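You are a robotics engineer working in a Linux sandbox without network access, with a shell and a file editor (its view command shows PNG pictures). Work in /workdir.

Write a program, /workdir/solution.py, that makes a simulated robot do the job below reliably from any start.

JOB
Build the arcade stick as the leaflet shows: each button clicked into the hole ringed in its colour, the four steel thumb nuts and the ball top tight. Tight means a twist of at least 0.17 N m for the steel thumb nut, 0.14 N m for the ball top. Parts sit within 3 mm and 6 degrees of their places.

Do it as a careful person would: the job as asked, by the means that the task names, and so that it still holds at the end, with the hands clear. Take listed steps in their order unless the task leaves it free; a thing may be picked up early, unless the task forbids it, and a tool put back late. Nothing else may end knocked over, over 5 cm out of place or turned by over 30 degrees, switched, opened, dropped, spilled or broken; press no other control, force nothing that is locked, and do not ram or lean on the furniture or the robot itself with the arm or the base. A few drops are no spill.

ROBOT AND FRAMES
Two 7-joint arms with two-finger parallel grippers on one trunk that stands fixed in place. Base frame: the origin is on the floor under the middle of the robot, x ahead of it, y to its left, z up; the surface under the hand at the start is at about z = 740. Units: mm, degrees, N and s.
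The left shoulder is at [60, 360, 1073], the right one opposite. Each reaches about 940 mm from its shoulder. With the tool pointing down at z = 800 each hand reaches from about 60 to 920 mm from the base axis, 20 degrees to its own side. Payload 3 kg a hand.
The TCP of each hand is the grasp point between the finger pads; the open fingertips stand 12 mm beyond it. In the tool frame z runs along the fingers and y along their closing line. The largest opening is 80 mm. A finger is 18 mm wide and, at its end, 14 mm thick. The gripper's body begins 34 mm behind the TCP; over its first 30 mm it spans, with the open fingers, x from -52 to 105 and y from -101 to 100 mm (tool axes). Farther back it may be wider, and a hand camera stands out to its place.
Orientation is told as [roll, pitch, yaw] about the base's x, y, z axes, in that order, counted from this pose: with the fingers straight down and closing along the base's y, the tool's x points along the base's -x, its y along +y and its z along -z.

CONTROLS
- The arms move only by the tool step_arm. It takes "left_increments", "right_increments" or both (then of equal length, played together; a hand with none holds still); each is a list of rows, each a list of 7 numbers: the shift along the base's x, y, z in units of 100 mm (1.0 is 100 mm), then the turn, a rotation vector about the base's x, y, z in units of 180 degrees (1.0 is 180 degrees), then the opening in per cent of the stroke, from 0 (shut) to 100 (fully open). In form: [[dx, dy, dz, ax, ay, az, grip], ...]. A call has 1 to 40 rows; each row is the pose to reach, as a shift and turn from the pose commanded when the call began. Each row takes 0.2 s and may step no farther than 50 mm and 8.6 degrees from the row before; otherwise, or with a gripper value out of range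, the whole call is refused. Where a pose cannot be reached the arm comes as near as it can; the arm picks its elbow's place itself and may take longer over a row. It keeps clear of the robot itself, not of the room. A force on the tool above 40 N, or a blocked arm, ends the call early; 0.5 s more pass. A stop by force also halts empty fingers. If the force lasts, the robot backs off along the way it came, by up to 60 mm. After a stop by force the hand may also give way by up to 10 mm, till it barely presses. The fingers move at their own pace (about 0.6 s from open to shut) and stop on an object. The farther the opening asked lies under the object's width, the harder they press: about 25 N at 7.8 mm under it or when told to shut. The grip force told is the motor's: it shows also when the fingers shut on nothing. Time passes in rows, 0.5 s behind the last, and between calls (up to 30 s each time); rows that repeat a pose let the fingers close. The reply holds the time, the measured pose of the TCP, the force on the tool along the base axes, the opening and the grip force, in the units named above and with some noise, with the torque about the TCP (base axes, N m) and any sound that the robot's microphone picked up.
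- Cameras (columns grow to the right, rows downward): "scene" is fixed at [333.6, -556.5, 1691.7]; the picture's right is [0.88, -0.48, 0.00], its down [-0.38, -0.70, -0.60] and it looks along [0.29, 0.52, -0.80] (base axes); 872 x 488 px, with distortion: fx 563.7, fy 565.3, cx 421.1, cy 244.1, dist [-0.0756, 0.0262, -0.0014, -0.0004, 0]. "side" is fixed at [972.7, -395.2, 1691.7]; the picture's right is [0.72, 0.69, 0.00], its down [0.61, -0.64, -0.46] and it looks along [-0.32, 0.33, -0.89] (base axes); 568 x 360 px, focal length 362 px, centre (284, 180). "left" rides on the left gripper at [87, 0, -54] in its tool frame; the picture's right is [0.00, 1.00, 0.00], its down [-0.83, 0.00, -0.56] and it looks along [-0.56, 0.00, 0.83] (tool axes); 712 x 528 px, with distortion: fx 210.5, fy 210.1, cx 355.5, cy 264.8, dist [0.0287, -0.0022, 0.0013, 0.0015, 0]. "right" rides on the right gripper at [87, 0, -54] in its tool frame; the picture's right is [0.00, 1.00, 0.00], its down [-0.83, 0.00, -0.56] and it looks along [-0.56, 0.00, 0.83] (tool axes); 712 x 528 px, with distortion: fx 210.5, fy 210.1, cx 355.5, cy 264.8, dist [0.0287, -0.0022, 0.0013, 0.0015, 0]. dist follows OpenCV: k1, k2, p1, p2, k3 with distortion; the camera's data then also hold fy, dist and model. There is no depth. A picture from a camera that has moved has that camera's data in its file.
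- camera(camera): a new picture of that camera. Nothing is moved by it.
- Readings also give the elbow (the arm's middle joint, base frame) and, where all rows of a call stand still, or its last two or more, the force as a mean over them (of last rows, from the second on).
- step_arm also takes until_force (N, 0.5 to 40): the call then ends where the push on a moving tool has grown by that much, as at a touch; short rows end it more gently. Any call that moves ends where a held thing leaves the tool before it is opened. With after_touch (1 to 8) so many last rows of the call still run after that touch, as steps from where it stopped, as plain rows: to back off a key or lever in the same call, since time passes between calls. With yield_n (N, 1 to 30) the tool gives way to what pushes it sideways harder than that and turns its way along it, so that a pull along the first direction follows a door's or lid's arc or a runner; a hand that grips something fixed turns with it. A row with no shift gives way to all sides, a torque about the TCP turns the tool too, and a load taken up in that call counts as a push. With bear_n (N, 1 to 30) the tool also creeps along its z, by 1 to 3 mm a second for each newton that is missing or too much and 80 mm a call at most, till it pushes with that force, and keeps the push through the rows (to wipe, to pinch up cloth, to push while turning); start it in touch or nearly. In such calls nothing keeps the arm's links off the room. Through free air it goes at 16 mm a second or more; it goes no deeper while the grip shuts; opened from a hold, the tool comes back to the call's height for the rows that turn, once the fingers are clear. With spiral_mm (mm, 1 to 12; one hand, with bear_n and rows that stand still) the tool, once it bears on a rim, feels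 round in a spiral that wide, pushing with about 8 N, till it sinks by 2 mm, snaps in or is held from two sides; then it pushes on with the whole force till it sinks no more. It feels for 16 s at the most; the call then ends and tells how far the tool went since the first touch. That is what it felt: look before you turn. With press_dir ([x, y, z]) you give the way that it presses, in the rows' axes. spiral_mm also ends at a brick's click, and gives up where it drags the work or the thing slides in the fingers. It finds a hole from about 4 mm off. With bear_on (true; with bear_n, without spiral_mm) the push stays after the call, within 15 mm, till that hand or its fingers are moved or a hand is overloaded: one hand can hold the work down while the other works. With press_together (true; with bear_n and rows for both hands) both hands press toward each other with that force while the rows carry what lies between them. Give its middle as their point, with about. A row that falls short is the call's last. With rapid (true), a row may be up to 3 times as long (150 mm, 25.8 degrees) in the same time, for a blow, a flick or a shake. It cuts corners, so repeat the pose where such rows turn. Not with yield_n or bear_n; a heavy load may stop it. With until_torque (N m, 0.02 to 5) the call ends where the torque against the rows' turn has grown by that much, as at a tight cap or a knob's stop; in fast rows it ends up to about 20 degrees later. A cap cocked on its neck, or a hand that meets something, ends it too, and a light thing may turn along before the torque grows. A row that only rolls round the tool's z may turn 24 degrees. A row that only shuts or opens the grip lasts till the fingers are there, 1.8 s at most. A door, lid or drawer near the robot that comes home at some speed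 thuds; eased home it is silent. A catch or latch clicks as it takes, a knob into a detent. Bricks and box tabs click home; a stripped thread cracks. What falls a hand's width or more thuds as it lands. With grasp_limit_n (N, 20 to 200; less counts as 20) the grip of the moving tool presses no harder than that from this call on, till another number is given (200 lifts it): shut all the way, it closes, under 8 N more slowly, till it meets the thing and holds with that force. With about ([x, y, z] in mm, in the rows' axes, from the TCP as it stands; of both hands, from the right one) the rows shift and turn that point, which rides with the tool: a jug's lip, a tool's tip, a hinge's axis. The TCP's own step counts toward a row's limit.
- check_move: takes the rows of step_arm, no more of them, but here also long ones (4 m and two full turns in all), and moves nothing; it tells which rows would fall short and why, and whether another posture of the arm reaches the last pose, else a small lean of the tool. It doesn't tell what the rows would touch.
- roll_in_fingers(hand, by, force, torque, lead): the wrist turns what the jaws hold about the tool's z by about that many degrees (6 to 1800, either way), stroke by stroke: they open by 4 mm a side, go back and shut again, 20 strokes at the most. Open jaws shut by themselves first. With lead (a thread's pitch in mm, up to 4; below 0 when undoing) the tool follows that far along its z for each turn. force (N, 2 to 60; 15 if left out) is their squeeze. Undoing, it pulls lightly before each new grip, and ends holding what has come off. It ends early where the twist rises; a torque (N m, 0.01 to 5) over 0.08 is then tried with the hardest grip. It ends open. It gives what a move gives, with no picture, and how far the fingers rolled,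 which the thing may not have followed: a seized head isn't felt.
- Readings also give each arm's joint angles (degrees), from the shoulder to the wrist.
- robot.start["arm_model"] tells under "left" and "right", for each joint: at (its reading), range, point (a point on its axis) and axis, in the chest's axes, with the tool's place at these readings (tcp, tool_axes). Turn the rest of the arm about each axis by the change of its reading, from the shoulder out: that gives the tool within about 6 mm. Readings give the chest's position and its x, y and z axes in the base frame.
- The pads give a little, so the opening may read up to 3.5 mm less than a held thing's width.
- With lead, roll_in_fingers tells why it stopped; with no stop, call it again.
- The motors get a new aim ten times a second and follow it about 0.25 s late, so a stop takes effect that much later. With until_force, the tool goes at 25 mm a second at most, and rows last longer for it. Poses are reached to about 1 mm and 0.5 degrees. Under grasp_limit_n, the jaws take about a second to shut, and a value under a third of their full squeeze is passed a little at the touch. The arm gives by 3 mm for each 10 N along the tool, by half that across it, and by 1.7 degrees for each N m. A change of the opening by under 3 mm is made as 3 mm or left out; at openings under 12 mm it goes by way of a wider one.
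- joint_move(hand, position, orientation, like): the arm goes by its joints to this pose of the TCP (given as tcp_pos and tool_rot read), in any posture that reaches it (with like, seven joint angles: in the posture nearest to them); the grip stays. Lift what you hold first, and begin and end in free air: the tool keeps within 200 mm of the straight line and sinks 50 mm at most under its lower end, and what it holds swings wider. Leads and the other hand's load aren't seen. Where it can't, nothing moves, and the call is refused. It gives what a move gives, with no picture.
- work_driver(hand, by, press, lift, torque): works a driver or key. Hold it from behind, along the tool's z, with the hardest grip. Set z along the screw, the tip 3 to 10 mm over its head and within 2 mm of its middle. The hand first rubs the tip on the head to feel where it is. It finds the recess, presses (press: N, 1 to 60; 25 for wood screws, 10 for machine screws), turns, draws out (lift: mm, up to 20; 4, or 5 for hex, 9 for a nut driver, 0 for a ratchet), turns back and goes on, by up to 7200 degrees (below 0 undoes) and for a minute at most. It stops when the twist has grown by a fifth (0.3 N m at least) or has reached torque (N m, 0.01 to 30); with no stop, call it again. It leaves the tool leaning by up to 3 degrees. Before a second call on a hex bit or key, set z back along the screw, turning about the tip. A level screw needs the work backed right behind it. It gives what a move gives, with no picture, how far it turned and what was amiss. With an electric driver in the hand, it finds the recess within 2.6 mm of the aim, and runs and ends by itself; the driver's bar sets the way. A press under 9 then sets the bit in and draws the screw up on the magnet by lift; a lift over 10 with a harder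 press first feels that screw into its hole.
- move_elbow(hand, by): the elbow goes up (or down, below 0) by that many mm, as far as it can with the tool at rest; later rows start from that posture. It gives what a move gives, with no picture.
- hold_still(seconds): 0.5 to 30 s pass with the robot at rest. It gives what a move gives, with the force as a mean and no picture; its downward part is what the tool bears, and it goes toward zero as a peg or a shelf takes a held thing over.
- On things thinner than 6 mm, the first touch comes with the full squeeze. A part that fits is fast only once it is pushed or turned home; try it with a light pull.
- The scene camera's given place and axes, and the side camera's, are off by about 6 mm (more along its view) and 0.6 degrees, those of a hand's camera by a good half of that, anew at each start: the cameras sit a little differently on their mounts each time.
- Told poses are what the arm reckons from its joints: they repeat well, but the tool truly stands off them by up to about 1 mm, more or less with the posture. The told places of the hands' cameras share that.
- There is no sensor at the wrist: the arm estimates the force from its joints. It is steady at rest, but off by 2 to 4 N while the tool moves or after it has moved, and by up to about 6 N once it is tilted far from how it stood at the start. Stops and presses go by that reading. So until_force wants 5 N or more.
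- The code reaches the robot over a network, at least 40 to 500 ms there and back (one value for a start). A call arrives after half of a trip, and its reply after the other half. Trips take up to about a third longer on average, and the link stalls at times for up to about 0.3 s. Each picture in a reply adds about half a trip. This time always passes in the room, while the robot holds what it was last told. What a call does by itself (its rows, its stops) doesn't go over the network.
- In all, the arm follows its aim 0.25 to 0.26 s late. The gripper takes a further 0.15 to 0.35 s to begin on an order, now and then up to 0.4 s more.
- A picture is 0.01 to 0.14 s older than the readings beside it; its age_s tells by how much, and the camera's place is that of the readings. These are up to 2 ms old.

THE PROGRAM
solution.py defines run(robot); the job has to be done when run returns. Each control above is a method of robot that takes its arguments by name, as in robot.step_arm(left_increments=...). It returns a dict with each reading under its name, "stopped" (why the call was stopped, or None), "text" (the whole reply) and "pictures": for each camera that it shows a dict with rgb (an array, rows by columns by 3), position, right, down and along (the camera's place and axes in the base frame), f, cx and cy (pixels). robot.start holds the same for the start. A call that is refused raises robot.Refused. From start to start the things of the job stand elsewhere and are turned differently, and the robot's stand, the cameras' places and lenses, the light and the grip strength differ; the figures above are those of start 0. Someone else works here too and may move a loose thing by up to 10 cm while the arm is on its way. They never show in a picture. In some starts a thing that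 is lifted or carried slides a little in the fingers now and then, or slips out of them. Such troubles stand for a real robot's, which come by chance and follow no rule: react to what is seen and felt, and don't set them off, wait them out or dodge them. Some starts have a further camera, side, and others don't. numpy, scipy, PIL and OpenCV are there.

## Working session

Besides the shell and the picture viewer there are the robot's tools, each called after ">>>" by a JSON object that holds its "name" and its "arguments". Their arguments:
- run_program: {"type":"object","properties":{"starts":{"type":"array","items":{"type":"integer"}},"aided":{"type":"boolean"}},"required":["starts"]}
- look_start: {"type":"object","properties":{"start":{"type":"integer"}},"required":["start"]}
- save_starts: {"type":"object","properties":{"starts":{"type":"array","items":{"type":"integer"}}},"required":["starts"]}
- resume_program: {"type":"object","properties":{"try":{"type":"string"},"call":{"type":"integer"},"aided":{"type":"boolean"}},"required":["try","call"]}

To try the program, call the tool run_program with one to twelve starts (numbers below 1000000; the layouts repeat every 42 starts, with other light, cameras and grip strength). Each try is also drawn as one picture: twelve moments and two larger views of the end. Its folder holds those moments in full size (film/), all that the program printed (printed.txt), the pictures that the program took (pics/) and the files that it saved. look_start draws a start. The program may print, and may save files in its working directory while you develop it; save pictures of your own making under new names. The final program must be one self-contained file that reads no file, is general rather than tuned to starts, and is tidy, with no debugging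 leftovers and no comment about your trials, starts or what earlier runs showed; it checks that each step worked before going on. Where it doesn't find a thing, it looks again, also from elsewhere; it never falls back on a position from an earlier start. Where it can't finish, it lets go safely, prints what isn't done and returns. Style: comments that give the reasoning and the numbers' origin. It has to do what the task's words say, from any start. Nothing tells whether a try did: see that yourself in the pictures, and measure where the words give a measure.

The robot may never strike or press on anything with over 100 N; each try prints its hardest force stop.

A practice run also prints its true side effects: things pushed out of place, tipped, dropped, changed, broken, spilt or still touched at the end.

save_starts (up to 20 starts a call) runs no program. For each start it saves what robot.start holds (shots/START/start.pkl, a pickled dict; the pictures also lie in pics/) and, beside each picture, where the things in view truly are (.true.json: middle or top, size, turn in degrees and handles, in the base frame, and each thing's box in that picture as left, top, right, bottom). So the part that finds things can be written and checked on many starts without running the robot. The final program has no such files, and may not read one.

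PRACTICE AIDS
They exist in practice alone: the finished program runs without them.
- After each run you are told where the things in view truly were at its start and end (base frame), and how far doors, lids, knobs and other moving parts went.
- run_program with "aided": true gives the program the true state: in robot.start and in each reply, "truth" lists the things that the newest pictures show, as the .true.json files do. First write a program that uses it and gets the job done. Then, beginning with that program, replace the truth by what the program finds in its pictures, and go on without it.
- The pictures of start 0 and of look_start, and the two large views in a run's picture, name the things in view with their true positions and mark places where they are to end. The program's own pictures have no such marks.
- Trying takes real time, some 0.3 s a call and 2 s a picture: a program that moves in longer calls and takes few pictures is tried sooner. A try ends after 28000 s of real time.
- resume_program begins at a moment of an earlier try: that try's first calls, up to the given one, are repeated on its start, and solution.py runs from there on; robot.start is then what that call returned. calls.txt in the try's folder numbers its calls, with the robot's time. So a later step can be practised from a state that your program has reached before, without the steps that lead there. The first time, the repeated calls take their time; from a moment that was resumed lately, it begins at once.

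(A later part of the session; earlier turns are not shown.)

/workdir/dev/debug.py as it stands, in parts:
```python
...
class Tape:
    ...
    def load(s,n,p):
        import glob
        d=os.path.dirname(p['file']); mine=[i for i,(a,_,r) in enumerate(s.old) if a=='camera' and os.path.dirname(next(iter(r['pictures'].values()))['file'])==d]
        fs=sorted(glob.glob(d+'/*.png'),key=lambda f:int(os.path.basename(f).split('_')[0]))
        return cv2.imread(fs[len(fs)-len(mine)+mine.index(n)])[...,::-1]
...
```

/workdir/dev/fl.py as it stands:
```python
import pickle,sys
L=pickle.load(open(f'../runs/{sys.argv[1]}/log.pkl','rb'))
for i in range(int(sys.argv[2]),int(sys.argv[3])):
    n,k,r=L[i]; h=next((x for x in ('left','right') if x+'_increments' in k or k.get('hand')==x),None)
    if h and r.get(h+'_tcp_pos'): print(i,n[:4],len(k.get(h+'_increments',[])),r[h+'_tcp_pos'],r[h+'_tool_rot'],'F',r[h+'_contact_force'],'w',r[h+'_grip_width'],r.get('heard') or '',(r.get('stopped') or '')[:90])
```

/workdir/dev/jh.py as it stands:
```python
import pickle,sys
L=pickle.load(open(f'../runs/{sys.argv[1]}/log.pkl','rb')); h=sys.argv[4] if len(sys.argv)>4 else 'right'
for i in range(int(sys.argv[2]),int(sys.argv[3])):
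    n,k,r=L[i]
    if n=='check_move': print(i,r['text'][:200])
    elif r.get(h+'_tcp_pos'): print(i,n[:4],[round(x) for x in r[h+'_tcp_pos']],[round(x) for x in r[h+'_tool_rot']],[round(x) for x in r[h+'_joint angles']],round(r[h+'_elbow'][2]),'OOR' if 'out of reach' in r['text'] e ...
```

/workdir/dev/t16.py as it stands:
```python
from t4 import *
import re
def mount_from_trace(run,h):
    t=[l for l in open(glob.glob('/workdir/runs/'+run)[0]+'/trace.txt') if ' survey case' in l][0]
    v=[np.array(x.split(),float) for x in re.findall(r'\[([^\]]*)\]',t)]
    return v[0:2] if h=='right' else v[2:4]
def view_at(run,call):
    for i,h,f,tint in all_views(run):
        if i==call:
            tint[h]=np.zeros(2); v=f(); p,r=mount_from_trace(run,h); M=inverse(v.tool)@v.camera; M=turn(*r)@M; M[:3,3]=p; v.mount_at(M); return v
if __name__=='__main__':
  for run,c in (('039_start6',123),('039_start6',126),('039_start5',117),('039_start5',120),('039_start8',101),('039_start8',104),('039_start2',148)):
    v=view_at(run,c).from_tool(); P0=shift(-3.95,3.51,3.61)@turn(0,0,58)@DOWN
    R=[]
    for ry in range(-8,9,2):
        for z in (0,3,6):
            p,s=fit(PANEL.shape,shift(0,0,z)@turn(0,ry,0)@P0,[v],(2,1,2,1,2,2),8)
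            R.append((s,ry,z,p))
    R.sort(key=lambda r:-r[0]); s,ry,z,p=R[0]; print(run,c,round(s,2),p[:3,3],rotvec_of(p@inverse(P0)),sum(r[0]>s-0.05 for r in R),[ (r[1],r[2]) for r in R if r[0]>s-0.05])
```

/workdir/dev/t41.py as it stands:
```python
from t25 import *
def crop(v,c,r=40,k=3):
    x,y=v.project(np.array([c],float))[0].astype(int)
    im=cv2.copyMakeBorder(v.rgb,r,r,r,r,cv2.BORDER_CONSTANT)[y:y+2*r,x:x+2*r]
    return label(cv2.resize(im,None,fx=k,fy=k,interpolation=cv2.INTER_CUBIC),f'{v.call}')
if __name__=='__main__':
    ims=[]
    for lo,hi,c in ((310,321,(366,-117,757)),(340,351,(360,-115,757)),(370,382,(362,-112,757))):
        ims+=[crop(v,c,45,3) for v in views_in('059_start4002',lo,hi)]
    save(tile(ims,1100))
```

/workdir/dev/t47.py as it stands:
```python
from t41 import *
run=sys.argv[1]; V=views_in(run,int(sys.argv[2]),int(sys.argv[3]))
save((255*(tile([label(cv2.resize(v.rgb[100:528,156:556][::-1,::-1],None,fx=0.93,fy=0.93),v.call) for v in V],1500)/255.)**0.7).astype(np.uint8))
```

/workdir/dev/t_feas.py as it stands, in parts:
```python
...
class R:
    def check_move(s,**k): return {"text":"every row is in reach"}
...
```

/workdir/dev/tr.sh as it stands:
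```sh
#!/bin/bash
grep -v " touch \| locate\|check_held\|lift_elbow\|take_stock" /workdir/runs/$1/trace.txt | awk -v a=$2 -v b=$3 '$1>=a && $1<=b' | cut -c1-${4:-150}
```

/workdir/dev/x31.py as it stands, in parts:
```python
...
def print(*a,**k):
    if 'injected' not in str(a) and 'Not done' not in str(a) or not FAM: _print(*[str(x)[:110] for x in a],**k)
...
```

View /workdir/pics/m143.png

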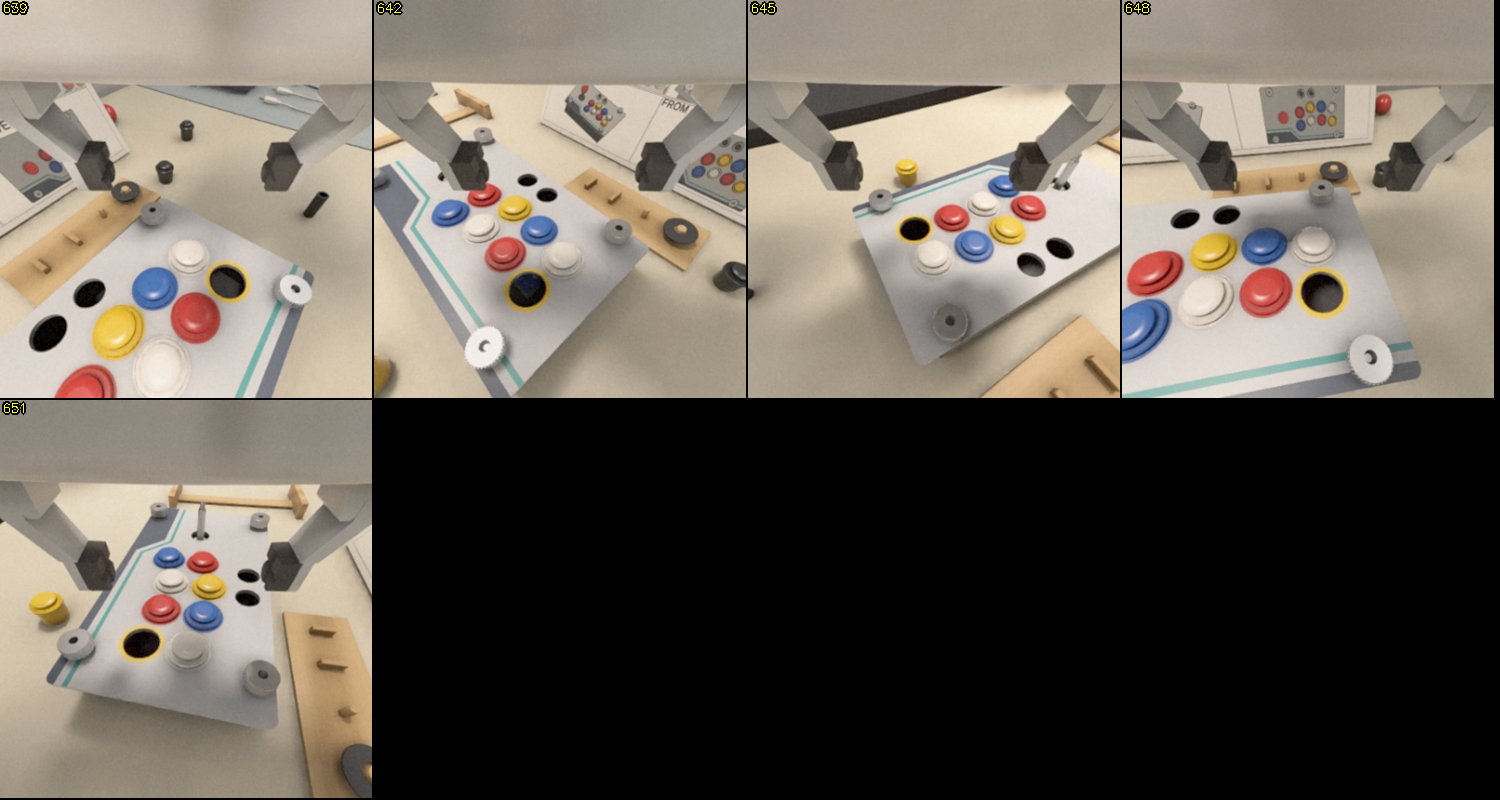

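View /workdir/pics/m.png

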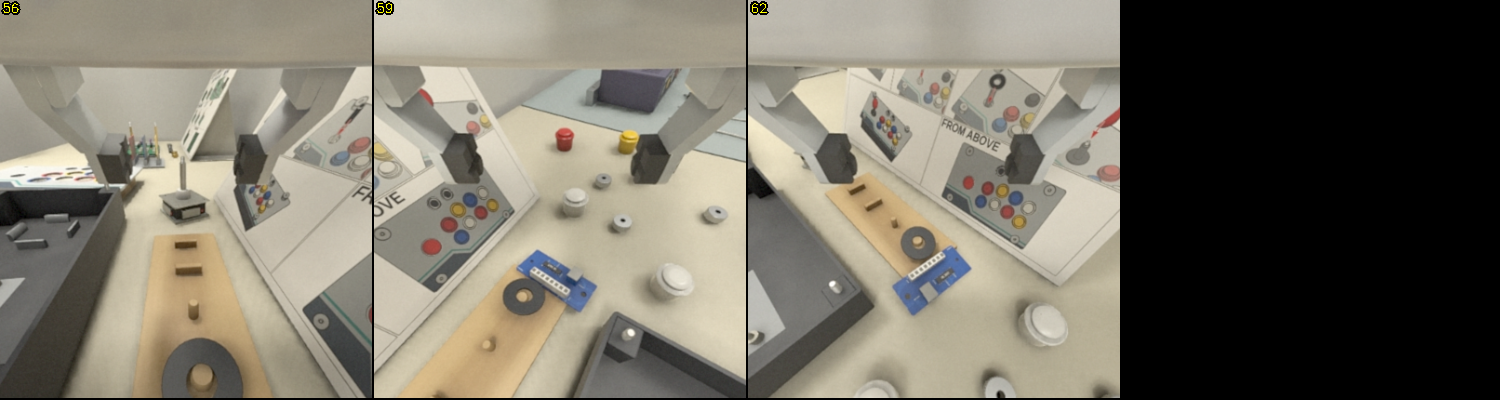

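```bash
cd /workdir/dev; grep -n "washer" ../runs/086_start144/trace.txt | cut -c1-220 | head -20; awk '$1>=880' ../runs/086_start144/trace.txt | grep -v "can_follow" | cut -c1-200 | tail -42; grep -c can_follow ../runs/086_start144/trace.txt; grep can_follow ../runs/086_start144/trace.txt | sed -n '1p;50p;200p;400p;600p' | cut -c1-220
```

```text
5:48 73s take_stock panel 674,383 0.71; board 800,-45 0.99; ball t 759,-136 0.99; black  576,-294 0.97; sleeve 707,268 0.84; blue b 592,-227 0.83; lever 794,237 0.76; thumb  661,-102 0.76; thumb  700,-82 0.73; blue b 439
138:224 288s take_stock panel 674,383 0.71; ball t 759,-136 0.99; black  576,-294 0.97; sleeve 707,268 0.84; blue b 592,-227 0.83; thumb  661,-102 0.76; thumb  700,-82 0.73; blue b 439,-59 0.71; black  875,-293 0.71; thu
257:605 1189s take_stock ball t 759,-136 0.99; black  576,-294 0.97; sleeve 707,268 0.84; blue b 439,-59 0.71; black  875,-293 0.71; washer 810,-2 0.64; yellow 578,-100 0.62; red bu 822,-149 0.88; white  474,59 0.59; whi
386:845 1581s best_grasp washer mounting=True none
547:1008 1599s best_grasp washer mounting=False none
708:1169 1635s best_grasp washer mounting=False none
709:1169 1635s mount TROUBLE there is no way to grasp the washer
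711:1178 1673s take_stock ball t 759,-136 0.99 MISSING ['washer']
713:1206 1725s verify washer first [810.  -2. 759.]t20 s0.62 L0.72 NO YES [811.  -1. 761.]t21 s0.61 L0.70
714:1206 1725s take_stock ball t 759,-136 0.99; washer 810,-1 0.61 MISSING []
717:1206 1725s best_grasp washer mounting=True none
879:1370 1745s best_grasp washer mounting=False none
1040:1531 1781s best_grasp washer mounting=False none
1041:1531 1781s mount TROUBLE there is no way to grasp the washer
1043:1540 1820s take_stock ball t 759,-136 0.99 MISSING ['washer']
1046:1569 1880s verify washer first [811.  -2. 758.]t15 s0.55 L0.63 NO YES [811.  -1. 760.]t21 s0.62 L0.72
1047:1569 1880s take_stock ball t 759,-136 0.99; washer 810,-1 0.62 MISSING []
1050:1569 1880s best_grasp washer mounting=True none
1100:1622 1902s best_grasp washer mounting=False right cost 7.2 w37.2 at (810.1,-1.9,762.2) y39.5 t14.4 to (412.2,39.8,753.6) y100.2 t0.0
1107:1653 1975s verify washer first [412.  37. 741.]t0 s0.82 L0.89 NO YES [412.  38. 741.]t1 s0.72 L0.78
1624 1914s follow (810.1,-1.3,759.1) y2.7 t20.9 0.66 e0.81 True
1626 1916s follow (810.3,-1.2,759.0) y2.7 t21.1 0.62 e0.86 True
1629 1923s touch left 0.0 (810.3,-2.3,761.7) y39.5 t14.1 F[ 1.6 -0.5  2.6]  
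1631 1924s pick [0.1  0.55 2.67] [11.58 33.46 36.57] w36.7 f23.9
1636 1940s touch left 6.8 (412.5,39.4,752.4) y100.3 t0.2 F[0.2 0.7 1.7] stop 
1648 1964s lift_elbow [ 12.  17.  36. 131. -16.  36. -90.]
1653 1975s verify washer first [412.  37. 741.]t0 s0.82 L0.89 NO YES [412.  38. 741.]t1 s0.72 L0.78
1653 1975s take_stock ball t 759,-136 0.99; washer 412,38 0.72 MISSING []
1653 1975s put_down ok
1656 1982s best_grasp washer mounting=True left cost 3.4 w36.4 at (411.6,37.7,752.4) y-90.0 t0.6 to (639.2,175.2,805.6) y-59.9 t0.0
1657 1984s lift_elbow [-29. -40.  -7. 154.  -5.  66. -32.]
1659 1988s follow (412.2,37.4,741.0) y-0.0 t0.6 0.85 e1.00 True
1661 1992s follow (412.2,37.4,740.5) y-0.0 t1.2 0.83 e0.96 True
1665 1998s touch left 1.5 (411.7,37.1,753.0) y-90.4 t1.2 F[ 1.  -0.1  0.4] stop 
1667 2000s pick [-0.11 -0.05 12.3 ] [ -0.03   0.01 -90.43] w36.7 f24.3
1670 2005s check_held [-0.12 -0.02 12.23] [ -0.62  -0.2  -90.43] w36.0
1670 2005s locate (642.1,99.7,740.7) y-89.9 t0.0
1670 2005s locate_shaft [-75.57  -2.98   6.  ]
1672 2008s check_held [-0.17  0.02 12.34] [ -0.6   -0.92 -90.43] w36.0
1672 2008s locate_shaft [-75.86  -2.78   6.  ]
1676 2016s touch left 0.1 (638.5,175.3,807.1) y-60.3 t1.3 F[1.2 0.5 0.6]  
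1676 2016s lower ok
1680 2021s locate (642.1,99.8,740.7) y-89.9 t0.0
1680 2021s mount ok
1683 2027s best_grasp ball top mounting=True right cost 2.3 w31.9 at (758.7,-135.8,759.7) y75.0 t0.0 to (639.1,175.7,839.4) y75.1 t0.0
1685 2032s follow (758.7,-135.9,739.9) y-0.0 t0.0 0.98 e1.00 True
1687 2035s follow (758.7,-135.9,739.7) y-0.0 t0.0 0.98 e1.00 True
1690 2041s touch left 0.1 (758.8,-135.6,759.5) y75.0 t0.5 F[-0.1  0.   0.2]  
1692 2043s pick [ 0.49  0.1  19.53] [-0.26  0.53 75.  ] w32.3 f23.6
1695 2051s check_held [ 0.49  0.1  18.52] [-0.26  0.53 75.  ] w32.0
1695 2051s locate (642.0,98.5,739.9) y-90.0 t0.0
1695 2051s locate_shaft [-75.48  -2.82   6.  ]
1696 2053s lift_elbow [  24.   47.   20.   87.  -18.   50. -187.]
1698 2055s check_held [ 0.49  0.1  18.53] [-0.26  0.53 75.  ] w32.0
1698 2055s locate_shaft [-76.73  -1.93   6.  ]
1701 2062s start_thread (1,) [-0.18  0.62  7.06] F[-2.1 -0.5  7.7] []
1729 2161s STOP roll_in_fingers the twist at the wrist rose to the torque asked for
1729 2161s feels_twist True ['fingers rolled: 2.0', 'strokes: 2']
1729 2161s screw ok
1732 2164s locate (641.9,98.7,739.9) y-90.1 t0.0
1735 2168s locate (642.0,98.9,739.9) y-90.0 t0.0
1735 2168s mount ok
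790
51 109s can_follow NO right hand would fall short: row 12, 13, 14, 15, 16, 17, 18 (row 12: joint 7 at its end (1 is at the shoulder); short by
102 112s can_follow NO right hand would fall short: row 12, 13, 14, 15, 16, 17, 18, 19, 20, 21 (row 12: joint 7 at its end (1 is at the shoulde
946 1599s can_follow NO right hand would fall short: row 12, 13, 14, 15, 16, 17, 18, 19, 20, 21, 22, 23 (row 12: joint 7 at its end (1 is at the
1147 1635s can_follow NO right hand would fall short: row 12, 13, 14, 15, 16, 17, 18, 19, 20, 21, 22, 23 (row 12: joint 7 at its end (1 is at the
1389 1781s can_follow NO right hand would fall short: row 12, 13, 14, 15, 16, 17, 18, 19, 20, 21, 22, 23 (row 12: joint 7 at its end (1 is at the
```

```bash
cd /workdir/dev; grep -n "ball\|hole" ../runs/086_start131/trace.txt | cut -c1-200 | head -30; echo; awk '$1>=860' ../runs/086_start134/trace.txt | cut -c1-200 | tail -32
```

```text
6:49 72s take_stock panel 682,315 0.82; board 796,18 0.90; ball t 801,-220 0.94; thumb  634,-365 0.90; sleeve 828,-156 0.76; white  507,-47 0.76; washer 794,-92 0.73; thumb  633,-190 0.73; blue b 608,
285:695 1318s best_grasp ball top mounting=True right cost 1.4 w31.9 at (801.4,-219.6,759.3) y15.0 t0.0 to (640.9,76.6,838.4) y75.7 t0.0
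289:704 1334s pick TROUBLE the fingers read 0.0 mm on the ball top
290:704 1334s mount TROUBLE the fingers read 0.0 mm on the ball top
291:720 1368s verify ball top first [ 761. -290.  756.]t0 s0.94 L0.94 NO YES [ 761. -290.  756.]t0 s0.99 L0.99
292:720 1368s take_stock ball t 761,-290 0.99 MISSING []
296:725 1379s best_grasp ball top mounting=False right cost 9.5 w32.3 at (761.4,-294.5,767.1) y-89.6 t56.9 to (422.8,10.1,760.2) y120.5 t33.1
307:755 1443s hole (104, array([ 0.47, -0.85, -0.24])) [422.99  19.84 756.78]
311:763 1464s best_grasp ball top mounting=False right cost 21.2 w32.8 at (423.9,18.1,762.5) y118.3 t30.2 to (412.3,22.7,759.7) y150.4 t50.0
321:794 1538s hole None [412.22  23.5  755.83]
322:795 1538s best_grasp ball top mounting=False right cost 2.2 w32.8 at (412.8,23.4,759.9) y166.5 t5.7 to (417.2,21.1,759.9) y105.9 t18.6
330:823 1599s hole None [417.9   14.12 755.65]
331:826 1614s best_grasp ball top mounting=False left cost 9.1 w32.1 at (417.9,5.5,764.5) y-89.8 t54.0 to (421.5,27.7,764.7) y-119.8 t36.0
336:835 1631s pick TROUBLE the fingers read 0.0 mm on the ball top
337:851 1668s verify ball top first [425.  82. 757.]t0 s0.99 L1.00 NO YES [425.  82. 757.]t0 s0.92 L0.93
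338:851 1668s take_stock ball t 425,82 0.92 MISSING []
340:852 1668s best_grasp ball top mounting=False left cost 9.1 w32.4 at (425.5,76.8,766.9) y-83.5 t58.3 to (422.5,28.2,761.6) y-118.1 t32.3
349:880 1729s hole (124, array([ 0.07, -0.83, -0.56])) [420.53  23.14 757.1 ]
350:883 1746s best_grasp ball top mounting=False right cost 26.0 w32.8 at (422.9,18.9,764.0) y118.5 t34.7 to (414.8,26.3,762.2) y118.4 t50.7
359:911 1803s hole None [415.14  20.07 757.67]
360:912 1803s best_grasp ball top mounting=False right cost 3.2 w32.7 at (415.2,19.6,761.7) y95.2 t5.1 to (415.7,22.0,759.3) y125.2 t37.3
368:940 1868s hole None [421.04  21.25 755.75]
369:941 1868s best_grasp ball top mounting=True right cost 0.9 w31.9 at (421.0,21.3,759.5) y90.3 t0.0 to (640.9,76.6,838.4) y75.7 t0.0

884 1755s touch left 7.7 (368.8,47.4,763.3) y-119.4 t34.6 F[1.1 1.5 2.2] stop 
885 1757s put_down ok
887 1761s lift_elbow [   1.   25.   37.  144.   57.   24. -138.]
898 1784s follow (365.9,42.7,740.5) y-29.9 t0.0 0.93 e0.94 True
898 1784s hole (104, array([ 0.47,  0.85, -0.24])) [365.88  42.74 756.53]
899 1784s best_grasp ball top mounting=False left cost 17.0 w32.1 at (373.6,52.5,761.4) y-129.5 t35.4 to (360.5,35.8,768.9) y-156.5 t56.4
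902 1799s follow (358.1,28.8,760.3) y-28.6 t76.0 0.84 e0.86 True
904 1802s follow (358.2,28.8,760.3) y-28.6 t76.0 0.75 e0.78 True
906 1807s touch left -0.7 (372.8,52.2,760.6) y-129.6 t35.3 F[0.6 1.6 1.8]  
908 1808s pick [-22.81   3.07  16.89] [-59.49 -45.18  72.09] w32.9 f29.9
910 1812s lift_elbow [   6.   24.   30.  142.   54.   29. -147.]
914 1823s touch left 4.2 (360.3,36.3,768.6) y-156.5 t56.6 F[ 1.1 -0.8  2.9] stop 
915 1825s put_down ok
927 1851s follow (362.1,38.6,739.9) y120.1 t0.0 0.98 e1.00 True
927 1851s hole None [362.12  38.58 755.89]
928 1851s best_grasp ball top mounting=True left cost 0.9 w31.9 at (362.1,38.6,759.6) y-89.9 t0.0 to (592.7,75.7,839.0) y-75.4 t0.0
931 1858s follow (362.1,38.6,739.7) y120.1 t0.0 1.00 e1.00 True
933 1860s follow (362.0,38.6,739.8) y120.1 t0.0 0.98 e1.00 True
936 1867s touch left -0.6 (362.2,38.8,758.9) y-89.9 t0.2 F[-0.3  1.   1. ]  
938 1869s pick [-0.31  0.06 19.12] [  0.28   0.04 150.08] w32.5 f29.6
941 1876s check_held [-0.31  0.05 19.06] [  0.28   0.04 150.08] w32.5
941 1876s locate (594.1,-0.0,740.2) y-90.3 t0.0
941 1876s locate_shaft [-74.72  -1.97   6.  ]
942 1877s lift_elbow [ 42.  30. -22. 118.  18.  35.  85.]
944 1880s check_held [-0.31  0.05 19.09] [  0.28   0.04 150.08] w32.5
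944 1880s locate_shaft [-74.96  -2.18   6.  ]
948 1888s start_thread (1,) [0.18 0.73 7.02] F[-2.8  2.8  8.4] []
976 1985s STOP roll_in_fingers the twist at the wrist rose to the torque asked for
976 1985s feels_twist True ['fingers rolled: 2.0', 'strokes: 2']
976 1985s screw ok
979 1988s locate (594.3,0.2,740.3) y-90.3 t0.0
979 1988s mount ok
```

```bash
cd /workdir/dev; ./tr.sh 086_start131 695 704 200;  python3 fl.py 086_start131 696 706; ./tr.sh 086_start131 826 836 200; python3 fl.py 086_start131 827 837; echo; ./tr.sh 086_start134 820 884 200; echo;  ./tr.sh 086_start144 842 850 330; python3 jh.py 086_start144 838 850 right | cut -c1-330;  python3 jh.py 086_start144 1570 1574 right | cut -c1-330; python3 jh.py 086_start144 1620 1634 right | cut -c1-300; ./tr.sh 086_start144 48 52 330;  ./tr.sh 086_start144 100 190 200 | grep -v can_f | head -20
```

```text
695 1318s best_grasp ball top mounting=True right cost 1.4 w31.9 at (801.4,-219.6,759.3) y15.0 t0.0 to (640.9,76.6,838.4) y75.7 t0.0
698 1323s follow (801.6,-219.7,739.6) y0.0 t0.0 0.99 e1.00 True
700 1326s follow (801.6,-219.7,739.7) y0.0 t0.0 0.25 e0.51 True
704 1334s pick TROUBLE the fingers read 0.0 mm on the ball top
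704 1334s mount TROUBLE the fingers read 0.0 mm on the ball top
696 step 4 [662.5, 160.7, 884.7] [1.5, -0.4, 75.7] F [0.7, -1.7, -2.5] w 47.8  
697 step 16 [844.8, -208.7, 849.3] [0.0, 0.1, 14.7] F [0.1, -0.5, -1.1] w 43.7  
699 step 8 [800.9, -219.9, 793.7] [0.0, 0.1, 14.8] F [0.1, -0.9, -0.6] w 43.7  
701 step 2 [800.9, -219.9, 793.9] [0.0, 0.1, 14.8] F [0.1, -0.8, -0.6] w 43.7  
702 step 2 [802.1, -219.5, 794.5] [0.0, 0.1, 14.8] F [-0.9, -1.0, -0.8] w 43.7  
703 step 18 [802.3, -219.4, 759.1] [0.0, 0.1, 14.8] F [0.9, -0.5, -0.8] w 43.7  
704 step 4 [802.4, -219.9, 759.3] [0.0, 0.1, 14.8] F [1.1, -1.2, -0.5] w 0.0  
705 step 4 [802.4, -219.8, 759.3] [0.0, 0.1, 14.8] F [1.1, -1.2, -0.6] w 7.9  
826 1614s best_grasp ball top mounting=False left cost 9.1 w32.1 at (417.9,5.5,764.5) y-89.8 t54.0 to (421.5,27.7,764.7) y-119.8 t36.0
829 1620s follow (417.3,29.6,755.7) y-0.0 t90.0 1.00 e1.00 True
831 1623s follow (417.4,29.6,755.5) y-180.0 t90.0 0.94 e0.94 True
835 1631s pick TROUBLE the fingers read 0.0 mm on the ball top
827 move 0 [330.3, 559.7, 1080.1] [0.2, 0.0, 0.3] F [0.8, 0.3, 0.7] w 79.9  
828 step 19 [418.3, -81.5, 850.1] [0.5, -0.2, -89.3] F [-0.1, -0.8, 0.1] w 42.0  
830 step 13 [417.6, -16.4, 780.3] [0.9, 54.0, -89.0] F [-0.8, -1.6, 0.6] w 42.0  
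832 step 2 [417.6, -16.4, 780.4] [0.9, 54.0, -89.0] F [-0.4, -1.3, 0.8] w 42.0  
833 step 2 [417.6, -16.4, 780.4] [0.9, 54.0, -89.0] F [-0.6, -1.4, 0.8] w 42.0  
834 step 14 [418.0, 4.7, 764.8] [0.9, 54.0, -89.0] F [-0.7, -3.0, 1.4] w 42.0  
835 step 4 [417.9, 4.6, 764.9] [0.9, 54.0, -89.0] F [-0.5, -1.9, 0.5] w 0.0  
836 step 4 [417.9, 4.6, 764.9] [0.9, 54.0, -89.0] F [-0.7, -1.8, 0.7] w 7.9  

833 1650s lower ok
837 1656s mount ok
838 1656s best_grasp ball top mounting=True right cost 0.9 w31.9 at (574.8,-302.9,759.9) y45.0 t0.0 to (592.7,75.7,839.0) y74.6 t0.0
841 1662s follow (574.8,-303.2,740.0) y0.0 t0.0 0.97 e1.00 True
843 1665s follow (574.9,-303.2,740.0) y-0.0 t0.0 0.98 e1.00 True
848 1673s pick [ 0.28  0.04 19.52] [ 0.14 -0.34 44.75] w32.5 f29.3
851 1681s mount TROUBLE the panel is not where it was
858 1699s put_down ok
867 1715s recover done
870 1727s best_grasp ball top mounting=False left cost 9.2 w32.6 at (365.3,34.4,764.6) y-88.7 t55.7 to (368.6,47.4,762.1) y-119.7 t34.4
872 1732s follow (365.6,55.5,755.9) y-180.0 t90.0 1.00 e1.00 True
874 1735s follow (365.6,55.5,755.7) y-180.0 t90.0 0.89 e0.89 True
879 1743s pick [ 5.92  0.07 22.83] [-27.97  26.39 -86.54] w33.2 f29.9

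845 1581s mount ok
845 1581s best_grasp washer mounting=True none
848 1598s can_follow NO right hand would fall short: row 12, 13, 14, 15, 16, 17, 18, 19, 20, 21, 22, 23 (row 12: joint 7 at its end (1 is at the
849 1598s can_follow NO right hand would fall short: row 12, 13, 14, 15, 16, 17, 18, 19, 20, 21, 22, 23 (row 12: joint 7 at its end (1 is at the
838 step [329, -560, 1080] [0, 0, 0] [-28, -40, -8, 154, -6, 66, -32] 1368 
839 step [330, -560, 1080] [0, 0, 0] [-28, -40, -8, 154, -6, 66, -32] 1368 
840 step [330, -560, 1080] [0, 0, 0] [-28, -40, -8, 154, -6, 66, -32] 1368 
841 step [330, -560, 1080] [0, 0, 0] [-28, -40, -8, 154, -6, 66, -32] 1368 
842 step [330, -560, 1080] [0, 0, 0] [-28, -40, -8, 154, -6, 66, -32] 1368 
843 step [330, -560, 1080] [0, 0, 0] [-28, -40, -8, 154, -6, 66, -32] 1368 
844 step [330, -560, 1080] [0, 0, 0] [-28, -40, -8, 154, -6, 66, -32] 1368 
846 step [330, -560, 1080] [0, 0, 0] [-28, -40, -8, 154, -6, 66, -32] 1368 
847 step [330, -560, 1080] [0, 0, 0] [-28, -40, -8, 154, -6, 66, -32] 1368 
848 right hand would fall short: row 12, 13, 14, 15, 16, 17, 18, 19, 20, 21, 22, 23 (row 12: joint 7 at its end (1 is at the shoulder); short by 6.0 mm and 42.0 degrees; another posture of the arm reaches
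849 right hand would fall short: row 12, 13, 14, 15, 16, 17, 18, 19, 20, 21, 22, 23 (row 12: joint 7 at its end (1 is at the shoulder); short by 6.0 mm and 42.0 degrees; another posture of the arm reaches
1570 step [329, -560, 1080] [0, 0, 0] [-19, -41, -16, 153, -11, 67, -27] 1364 
1571 step [330, -560, 1080] [0, 0, 0] [-19, -41, -16, 153, -11, 67, -27] 1364 
1572 right hand would fall short: row 12, 13, 14, 15, 16, 17, 18, 19, 20, 21, 22 (row 12: joint 7 at its end (1 is at the shoulder); short by 6.0 mm and 38.0 degrees; another posture of the arm reaches the
1573 right hand would fall short: row 12, 13, 14, 15, 16, 17, 18, 19, 20, 21, 22, 23 (row 12: joint 7 at its end (1 is at the shoulder); short by 7.0 mm and 43.0 degrees; another posture of the arm reaches
1620 right hand would fall short: row 12, 13, 14, 15, 16, 17, 18, 19, 20, 21, 22, 23 (row 12: joint 7 at its end (1 is at the shoulder); short by 6.0 mm and 41.0 degrees; another posture of the arm reaches
1621 right hand would fall short: row 12, 13, 14, 15, 16, 17, 18, 19, 20, 21, 22, 23 (row 12: joint 7 at its end (1 is at the shoulder); short by 6.0 mm and 41.0 degrees; another posture of the arm reaches
1622 every row is in reach
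1623 step [810, -2, 850] [3, -14, 39] [15, 66, 18, 53, -11, 51, -12] 1130 
1625 step [805, -8, 792] [3, -14, 39] [15, 70, 17, 54, -12, 46, -13] 1107 
1627 step [805, -8, 792] [3, -14, 39] [15, 70, 17, 54, -12, 46, -13] 1107 
1628 step [805, -8, 792] [3, -14, 39] [15, 70, 17, 53, -12, 46, -13] 1105 
1629 step [810, -2, 762] [3, -14, 39] [17, 78, 16, 43, -11, 48, -14] 1061 
1630 step [810, -2, 762] [3, -14, 39] [17, 78, 16, 43, -11, 48, -14] 1061 
1632 step [810, -2, 787] [3, -14, 39] [16, 74, 17, 47, -11, 48, -13] 1084 
1633 step [412, 39, 798] [0, 0, 100] [17, 30, 29, 128, -31, 28, -30] 1311 
48 73s survey case (645.0,100.3,740.3) y-90.0 t0.1 mounts [ 82.91  -1.81 -50.24][0.23 0.11 0.07] [ 85.43   1.84 -56.35][ 0.12  0.35 -0.07]
48 73s best_grasp board mounting=True none
51 109s can_follow NO right hand would fall short: row 12, 13, 14, 15, 16, 17, 18 (row 12: joint 7 at its end (1 is at the shoulder); short by
52 109s can_follow NO right hand would fall short: row 12, 13, 14, 15, 16, 17, 18 (row 12: joint 7 at its end (1 is at the shoulder); short by
153 112s best_grasp board mounting=False right cost 7.5 w46.0 at (777.3,-30.9,758.6) y179.4 t1.7 to (424.7,222.9,758.7) y94.6 t0.0
155 132s follow (800.4,-44.8,744.6) y144.9 t7.2 0.92 e0.92 True
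157 136s follow (800.3,-44.9,744.2) y144.9 t7.2 0.88 e0.91 True
162 143s pick [23.47 12.   13.96] [ 5.65 -2.66 34.54] w45.6 f23.7
168 162s put_down ok
169 162s best_grasp board mounting=True right cost 1.1 w43.2 at (427.0,191.7,755.0) y149.9 t0.0 to (625.5,55.3,769.3) y0.0 t0.1
172 167s follow (412.8,195.5,739.9) y62.3 t0.0 0.94 e0.95 True
174 170s follow (412.8,195.5,739.8) y62.2 t0.0 0.94 e0.95 True
179 176s pick [-15.19   0.1   15.08] [-0.04  0.14 90.57] w43.2 f24.5
188 193s lower ok
```

```bash
cd /workdir/dev; python3 - <<'E'
import pickle,numpy as np
np.set_printoptions(precision=0,suppress=True,linewidth=200)
L=pickle.load(open('../runs/086_start144/log.pkl','rb'))
for i in (848,1572,1622):
    R=np.array(L[i][1]['right_increments']); print(i,L[i][2]['text'][:600])
    print(np.hstack([R[:,:3]*100+[330,-560,1080],R[:,3:6]*180])[::2])
E
cat t25.py; python3 t47.py 086_start134 834 852
```

```text
848 right hand would fall short: row 12, 13, 14, 15, 16, 17, 18, 19, 20, 21, 22, 23 (row 12: joint 7 at its end (1 is at the shoulder); short by 6.0 mm and 42.0 degrees; another posture of the arm reaches the last pose)
[[ 359. -519. 1066.    0.   -1.   15.]
 [ 416. -436. 1038.    0.   -4.   45.]
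 [ 474. -354. 1010.   -1.   -7.   75.]
 [ 531. -272.  981.   -4.   -9.  105.]
 [ 588. -189.  953.   -9.  -11.  135.]
 [ 646. -107.  925.  -16.  -12.  165.]
 [ 703.  -25.  897.   22.    8. -163.]
 [ 806.   -4.  890.   23.    7. -155.]
 [ 806.   -4.  767.   23.    7. -155.]
 [ 806.   -4.  890.   23.    7. -155.]
 [ 694.  -12.  890.   22.    6. -161.]
 [ 602.  -46.  890.  -18.   -2.  172.]
 [ 515.  -54.  890.  -14.    3.  149.]
 [ 445.   11.  890.  -14.    8.  126.]
 [ 410.   44.  825.  -15.   10.  114.]]
1572 right hand would fall short: row 12, 13, 14, 15, 16, 17, 18, 19, 20, 21, 22 (row 12: joint 7 at its end (1 is at the shoulder); short by 6.0 mm and 38.0 degrees; another posture of the arm reaches the last pose)
[[ 359. -517. 1065.    0.   -1.   16.]
 [ 416. -431. 1036.    0.   -3.   47.]
 [ 474. -346. 1007.   -1.   -5.   79.]
 [ 531. -260.  978.   -4.   -8.  110.]
 [ 589. -174.  948.   -8.   -9.  141.]
 [ 646.  -89.  919.  -14.   -9.  172.]
 [ 704.   -3.  890.   18.    5. -154.]
 [ 808.   -3.  860.   18.    5. -154.]
 [ 808.   -3.  799.   18.    5. -154.]
 [ 773.   -3.  890.   18.    5. -154.]
 [ 655.  -22.  890.   16.    3. -168.]
 [ 557.  -61.  890.  -14.    2.  164.]
 [ 480.  -22.  890.  -13.    6.  139.]
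 [ 411.   43.  890.  -15.   10.  114.]
 [ 411.   43.  760.  -15.   10.  114.]]
1622 every row is in reach
[[ 371. -498. 1059.    1.   -1.    4.]
 [ 454. -374. 1017.    3.   -3.   13.]
 [ 537. -250.  974.    5.   -6.   22.]
 [ 619. -126.  932.    7.   -9.   31.]
 [ 702.   -2.  890.    8.  -12.   39.]
 [ 810.   -2.  858.    8.  -12.   39.]
 [ 810.   -2.  794.    8.  -12.   39.]
 [ 774.   -2.  890.    8.  -12.   39.]
 [ 634.  -29.  890.    5.  -10.   52.]
 [ 508.  -48.  890.    1.   -6.   77.]
 [ 412.   40.  890.    0.    0.  100.]
 [ 412.   40.  758.    0.    0.  100.]]
from t16 import *
def views_in(run,lo,hi):
    V=[]
    for i,h,f,tint in all_views(run):
        if h not in tint: tint[h]=f().table_tint
        if lo<=i<=hi:
            v=f(); p,r=mount_from_trace(run,h); M=inverse(v.tool)@v.camera; M=turn(*r)@M; M[:3,3]=p; v.mount_at(M); v.call=i; V.append(v)
    return V
def shots(V,parts,known,k=3):
    return [label(draw(v,visible_outline(p.shape,p.pose,v,known)[0],k=k,pad=12,r=0.6),f'{v.call} {p.score:.2f}') for p in parts for v in best_views(V,p,known)]
if __name__=='__main__':
  ims=[]
  for run,lo,hi,kind,c in (('049_start43',58,86,BOARD,(595,100.4)),('049_start46',83,110,BOARD,(595,100)),('049_start51',58,86,BOARD,(595,100.3)),('049_start45',627,634,BUTTONS[BLUE],(590,47))):
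    V=views_in(run,lo,hi); known=[Part(CASE,upright(*c,740,-90))]
    if kind is not BOARD: known.append(Part(PANEL,upright(*c,786,-90)))
    t0=time.time(); P=find_parts(V,[kind],known,True); print(run,len(V),f'{time.time()-t0:.1f}s',[(p.middle,pp(p.pose),round(p.score,2)) for p in P])
    ims+=shots(V,P,known)
  save(tile(ims))
```

View /workdir/pics/m.png

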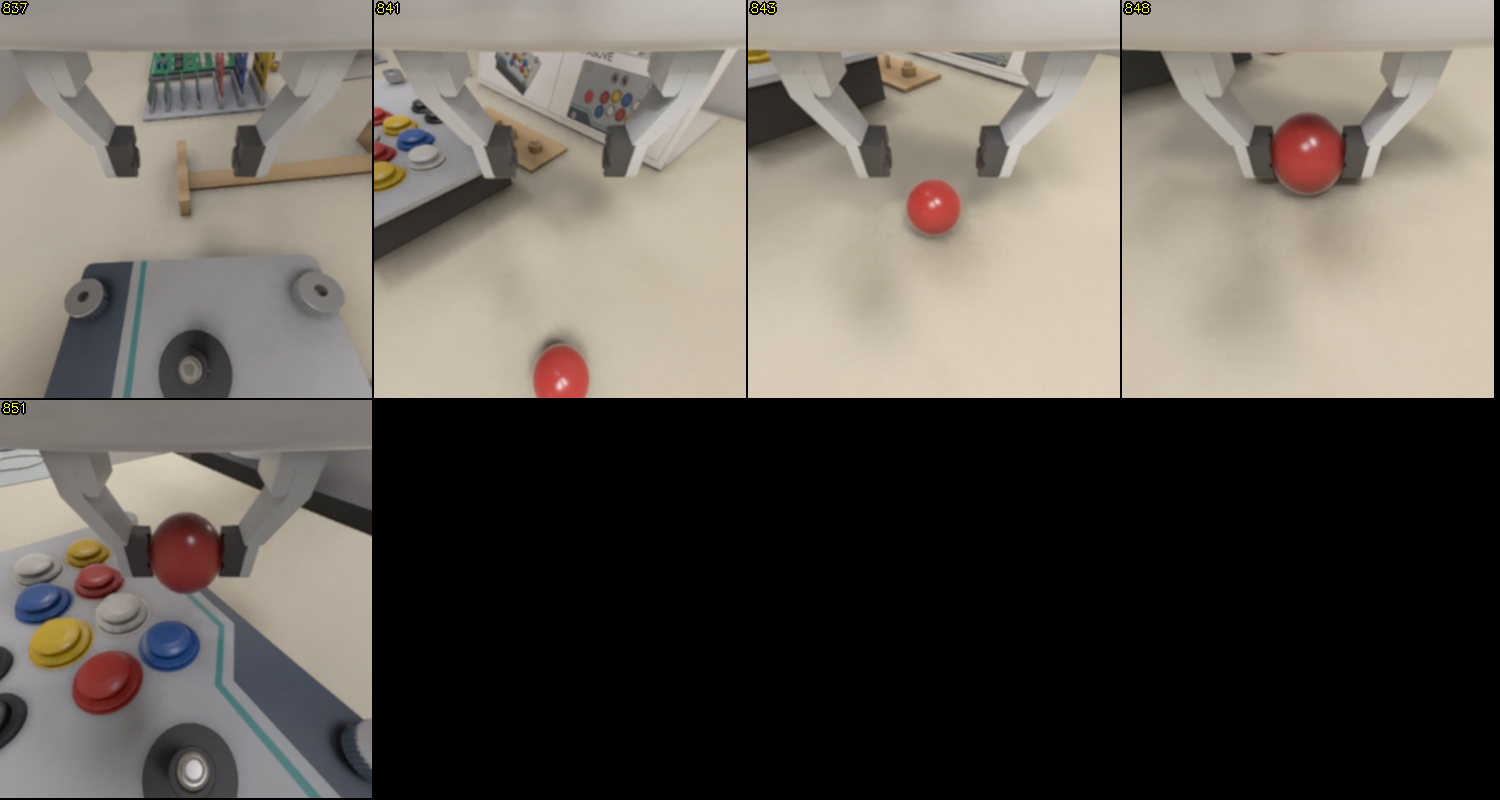

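```bash
cd /workdir/dev; cat > /workdir/solution.py <<'E'
import numpy as np
def run(robot):
    def rows(angles, wrap):
        return [[0,0,0,0,0,(((a+180)%360-180) if wrap else a)/180,100] for a in angles]
    robot.step_arm(right_increments=rows(np.linspace(-8,-80,10),False))
    A=list(np.linspace(15,240,16))+list(np.linspace(225,100,8))
    for w in (True,False):
        try: print(w,robot.check_move(right_increments=rows(A,w))['text'][:250])
        except robot.Refused as e: print(w,'refused',e)
    try:
        r=robot.step_arm(right_increments=rows(np.linspace(8,240,30),False)); print(r['right_tool_rot'],r['right_joint angles'],r['stopped'])
    except robot.Refused as e: print('refused',e)
E
```

```text
(no output)
```

>>> {"name": "run_program", "arguments": {"starts": [0]}}

```text
start 0: the program ran to its end; ended at 11 s after 4 calls; force stops 0; side effects: none; picture: runs/087_start0/film.png
truly, at the start (base frame, mm): lever unit middle [780.0, 168.0, 780.0], turned -93.0 degrees; encoder board middle [819.0, 66.0, 759.0], turned 74.0 degrees; shaft sleeve middle [745.0, -236.0, 757.0], turned 2.0 degrees; dust washer middle [798.0, -54.0, 757.0], turned -91.0 degrees; control panel middle [640.0, 321.0, 768.0], turned -5.0 degrees; steel thumb nut middle [597.0, -183.0, 746.0], turned 176.0 degrees; steel thumb nut middle [502.0, -60.0, 746.0], turned 147.0 degrees; steel thumb nut middle [431.0, -184.0, 746.0], turned 165.0 degrees; steel thumb nut middle [450.0, -83.0, 746.0], turned -133.0 degrees; red arcade button middle [701.0, -300.0, 755.0], turned 42.0 degrees; yellow arcade button middle [667.0, -227.0, 755.0], turned -96.0 degrees; blue arcade button middle [831.0, -246.0, 755.0], turned 111.0 degrees; white arcade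 button middle [825.0, -371.0, 755.0], turned 86.0 degrees; blue arcade button middle [521.0, -289.0, 755.0], turned 172.0 degrees; white arcade button middle [731.0, -187.0, 755.0], turned 168.0 degrees; red arcade button middle [657.0, -134.0, 755.0], turned -95.0 degrees
truly, at the end (base frame, mm): lever unit middle [780.0, 168.0, 780.0], turned -93.0 degrees; encoder board middle [819.0, 66.0, 759.0], turned 74.0 degrees; shaft sleeve middle [745.0, -236.0, 757.0], turned 2.0 degrees; dust washer middle [798.0, -54.0, 757.0], turned -91.0 degrees; control panel middle [640.0, 321.0, 768.0], turned -5.0 degrees; steel thumb nut middle [597.0, -183.0, 746.0], turned 176.0 degrees; steel thumb nut middle [502.0, -60.0, 746.0], turned 147.0 degrees; steel thumb nut middle [431.0, -184.0, 746.0], turned 165.0 degrees; steel thumb nut middle [450.0, -83.0, 746.0], turned -133.0 degrees; red arcade button middle [701.0, -300.0, 755.0], turned 42.0 degrees; yellow arcade button middle [667.0, -227.0, 755.0], turned -96.0 degrees; blue arcade button middle [831.0, -246.0, 755.0], turned 111.0 degrees; white arcade button middle [825.0, -371.0, 755.0], turned 86.0 degrees; blue arcade button middle [521.0, -289.0, 755.0], turned 172.0 degrees; white arcade button middle [731.0, -187.0, 755.0], turned 168.0 degrees; red arcade button middle [657.0, -134.0, 755.0], turned -95.0 degrees
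True right hand would fall short: row 12, 13, 14, 15, 16, 17, 18, 19, 20 (row 12: joint 2, 7 at its end (1 is at the shoulder); short by 1.0 mm and 104.0 degrees; another posture of the arm reaches the last pose)
False every row is in reach
[0.1, 0.2, 160.3] [29.6, -17.4, -11.5, 142.5, -4.4, 54.5, -139.1] None
```

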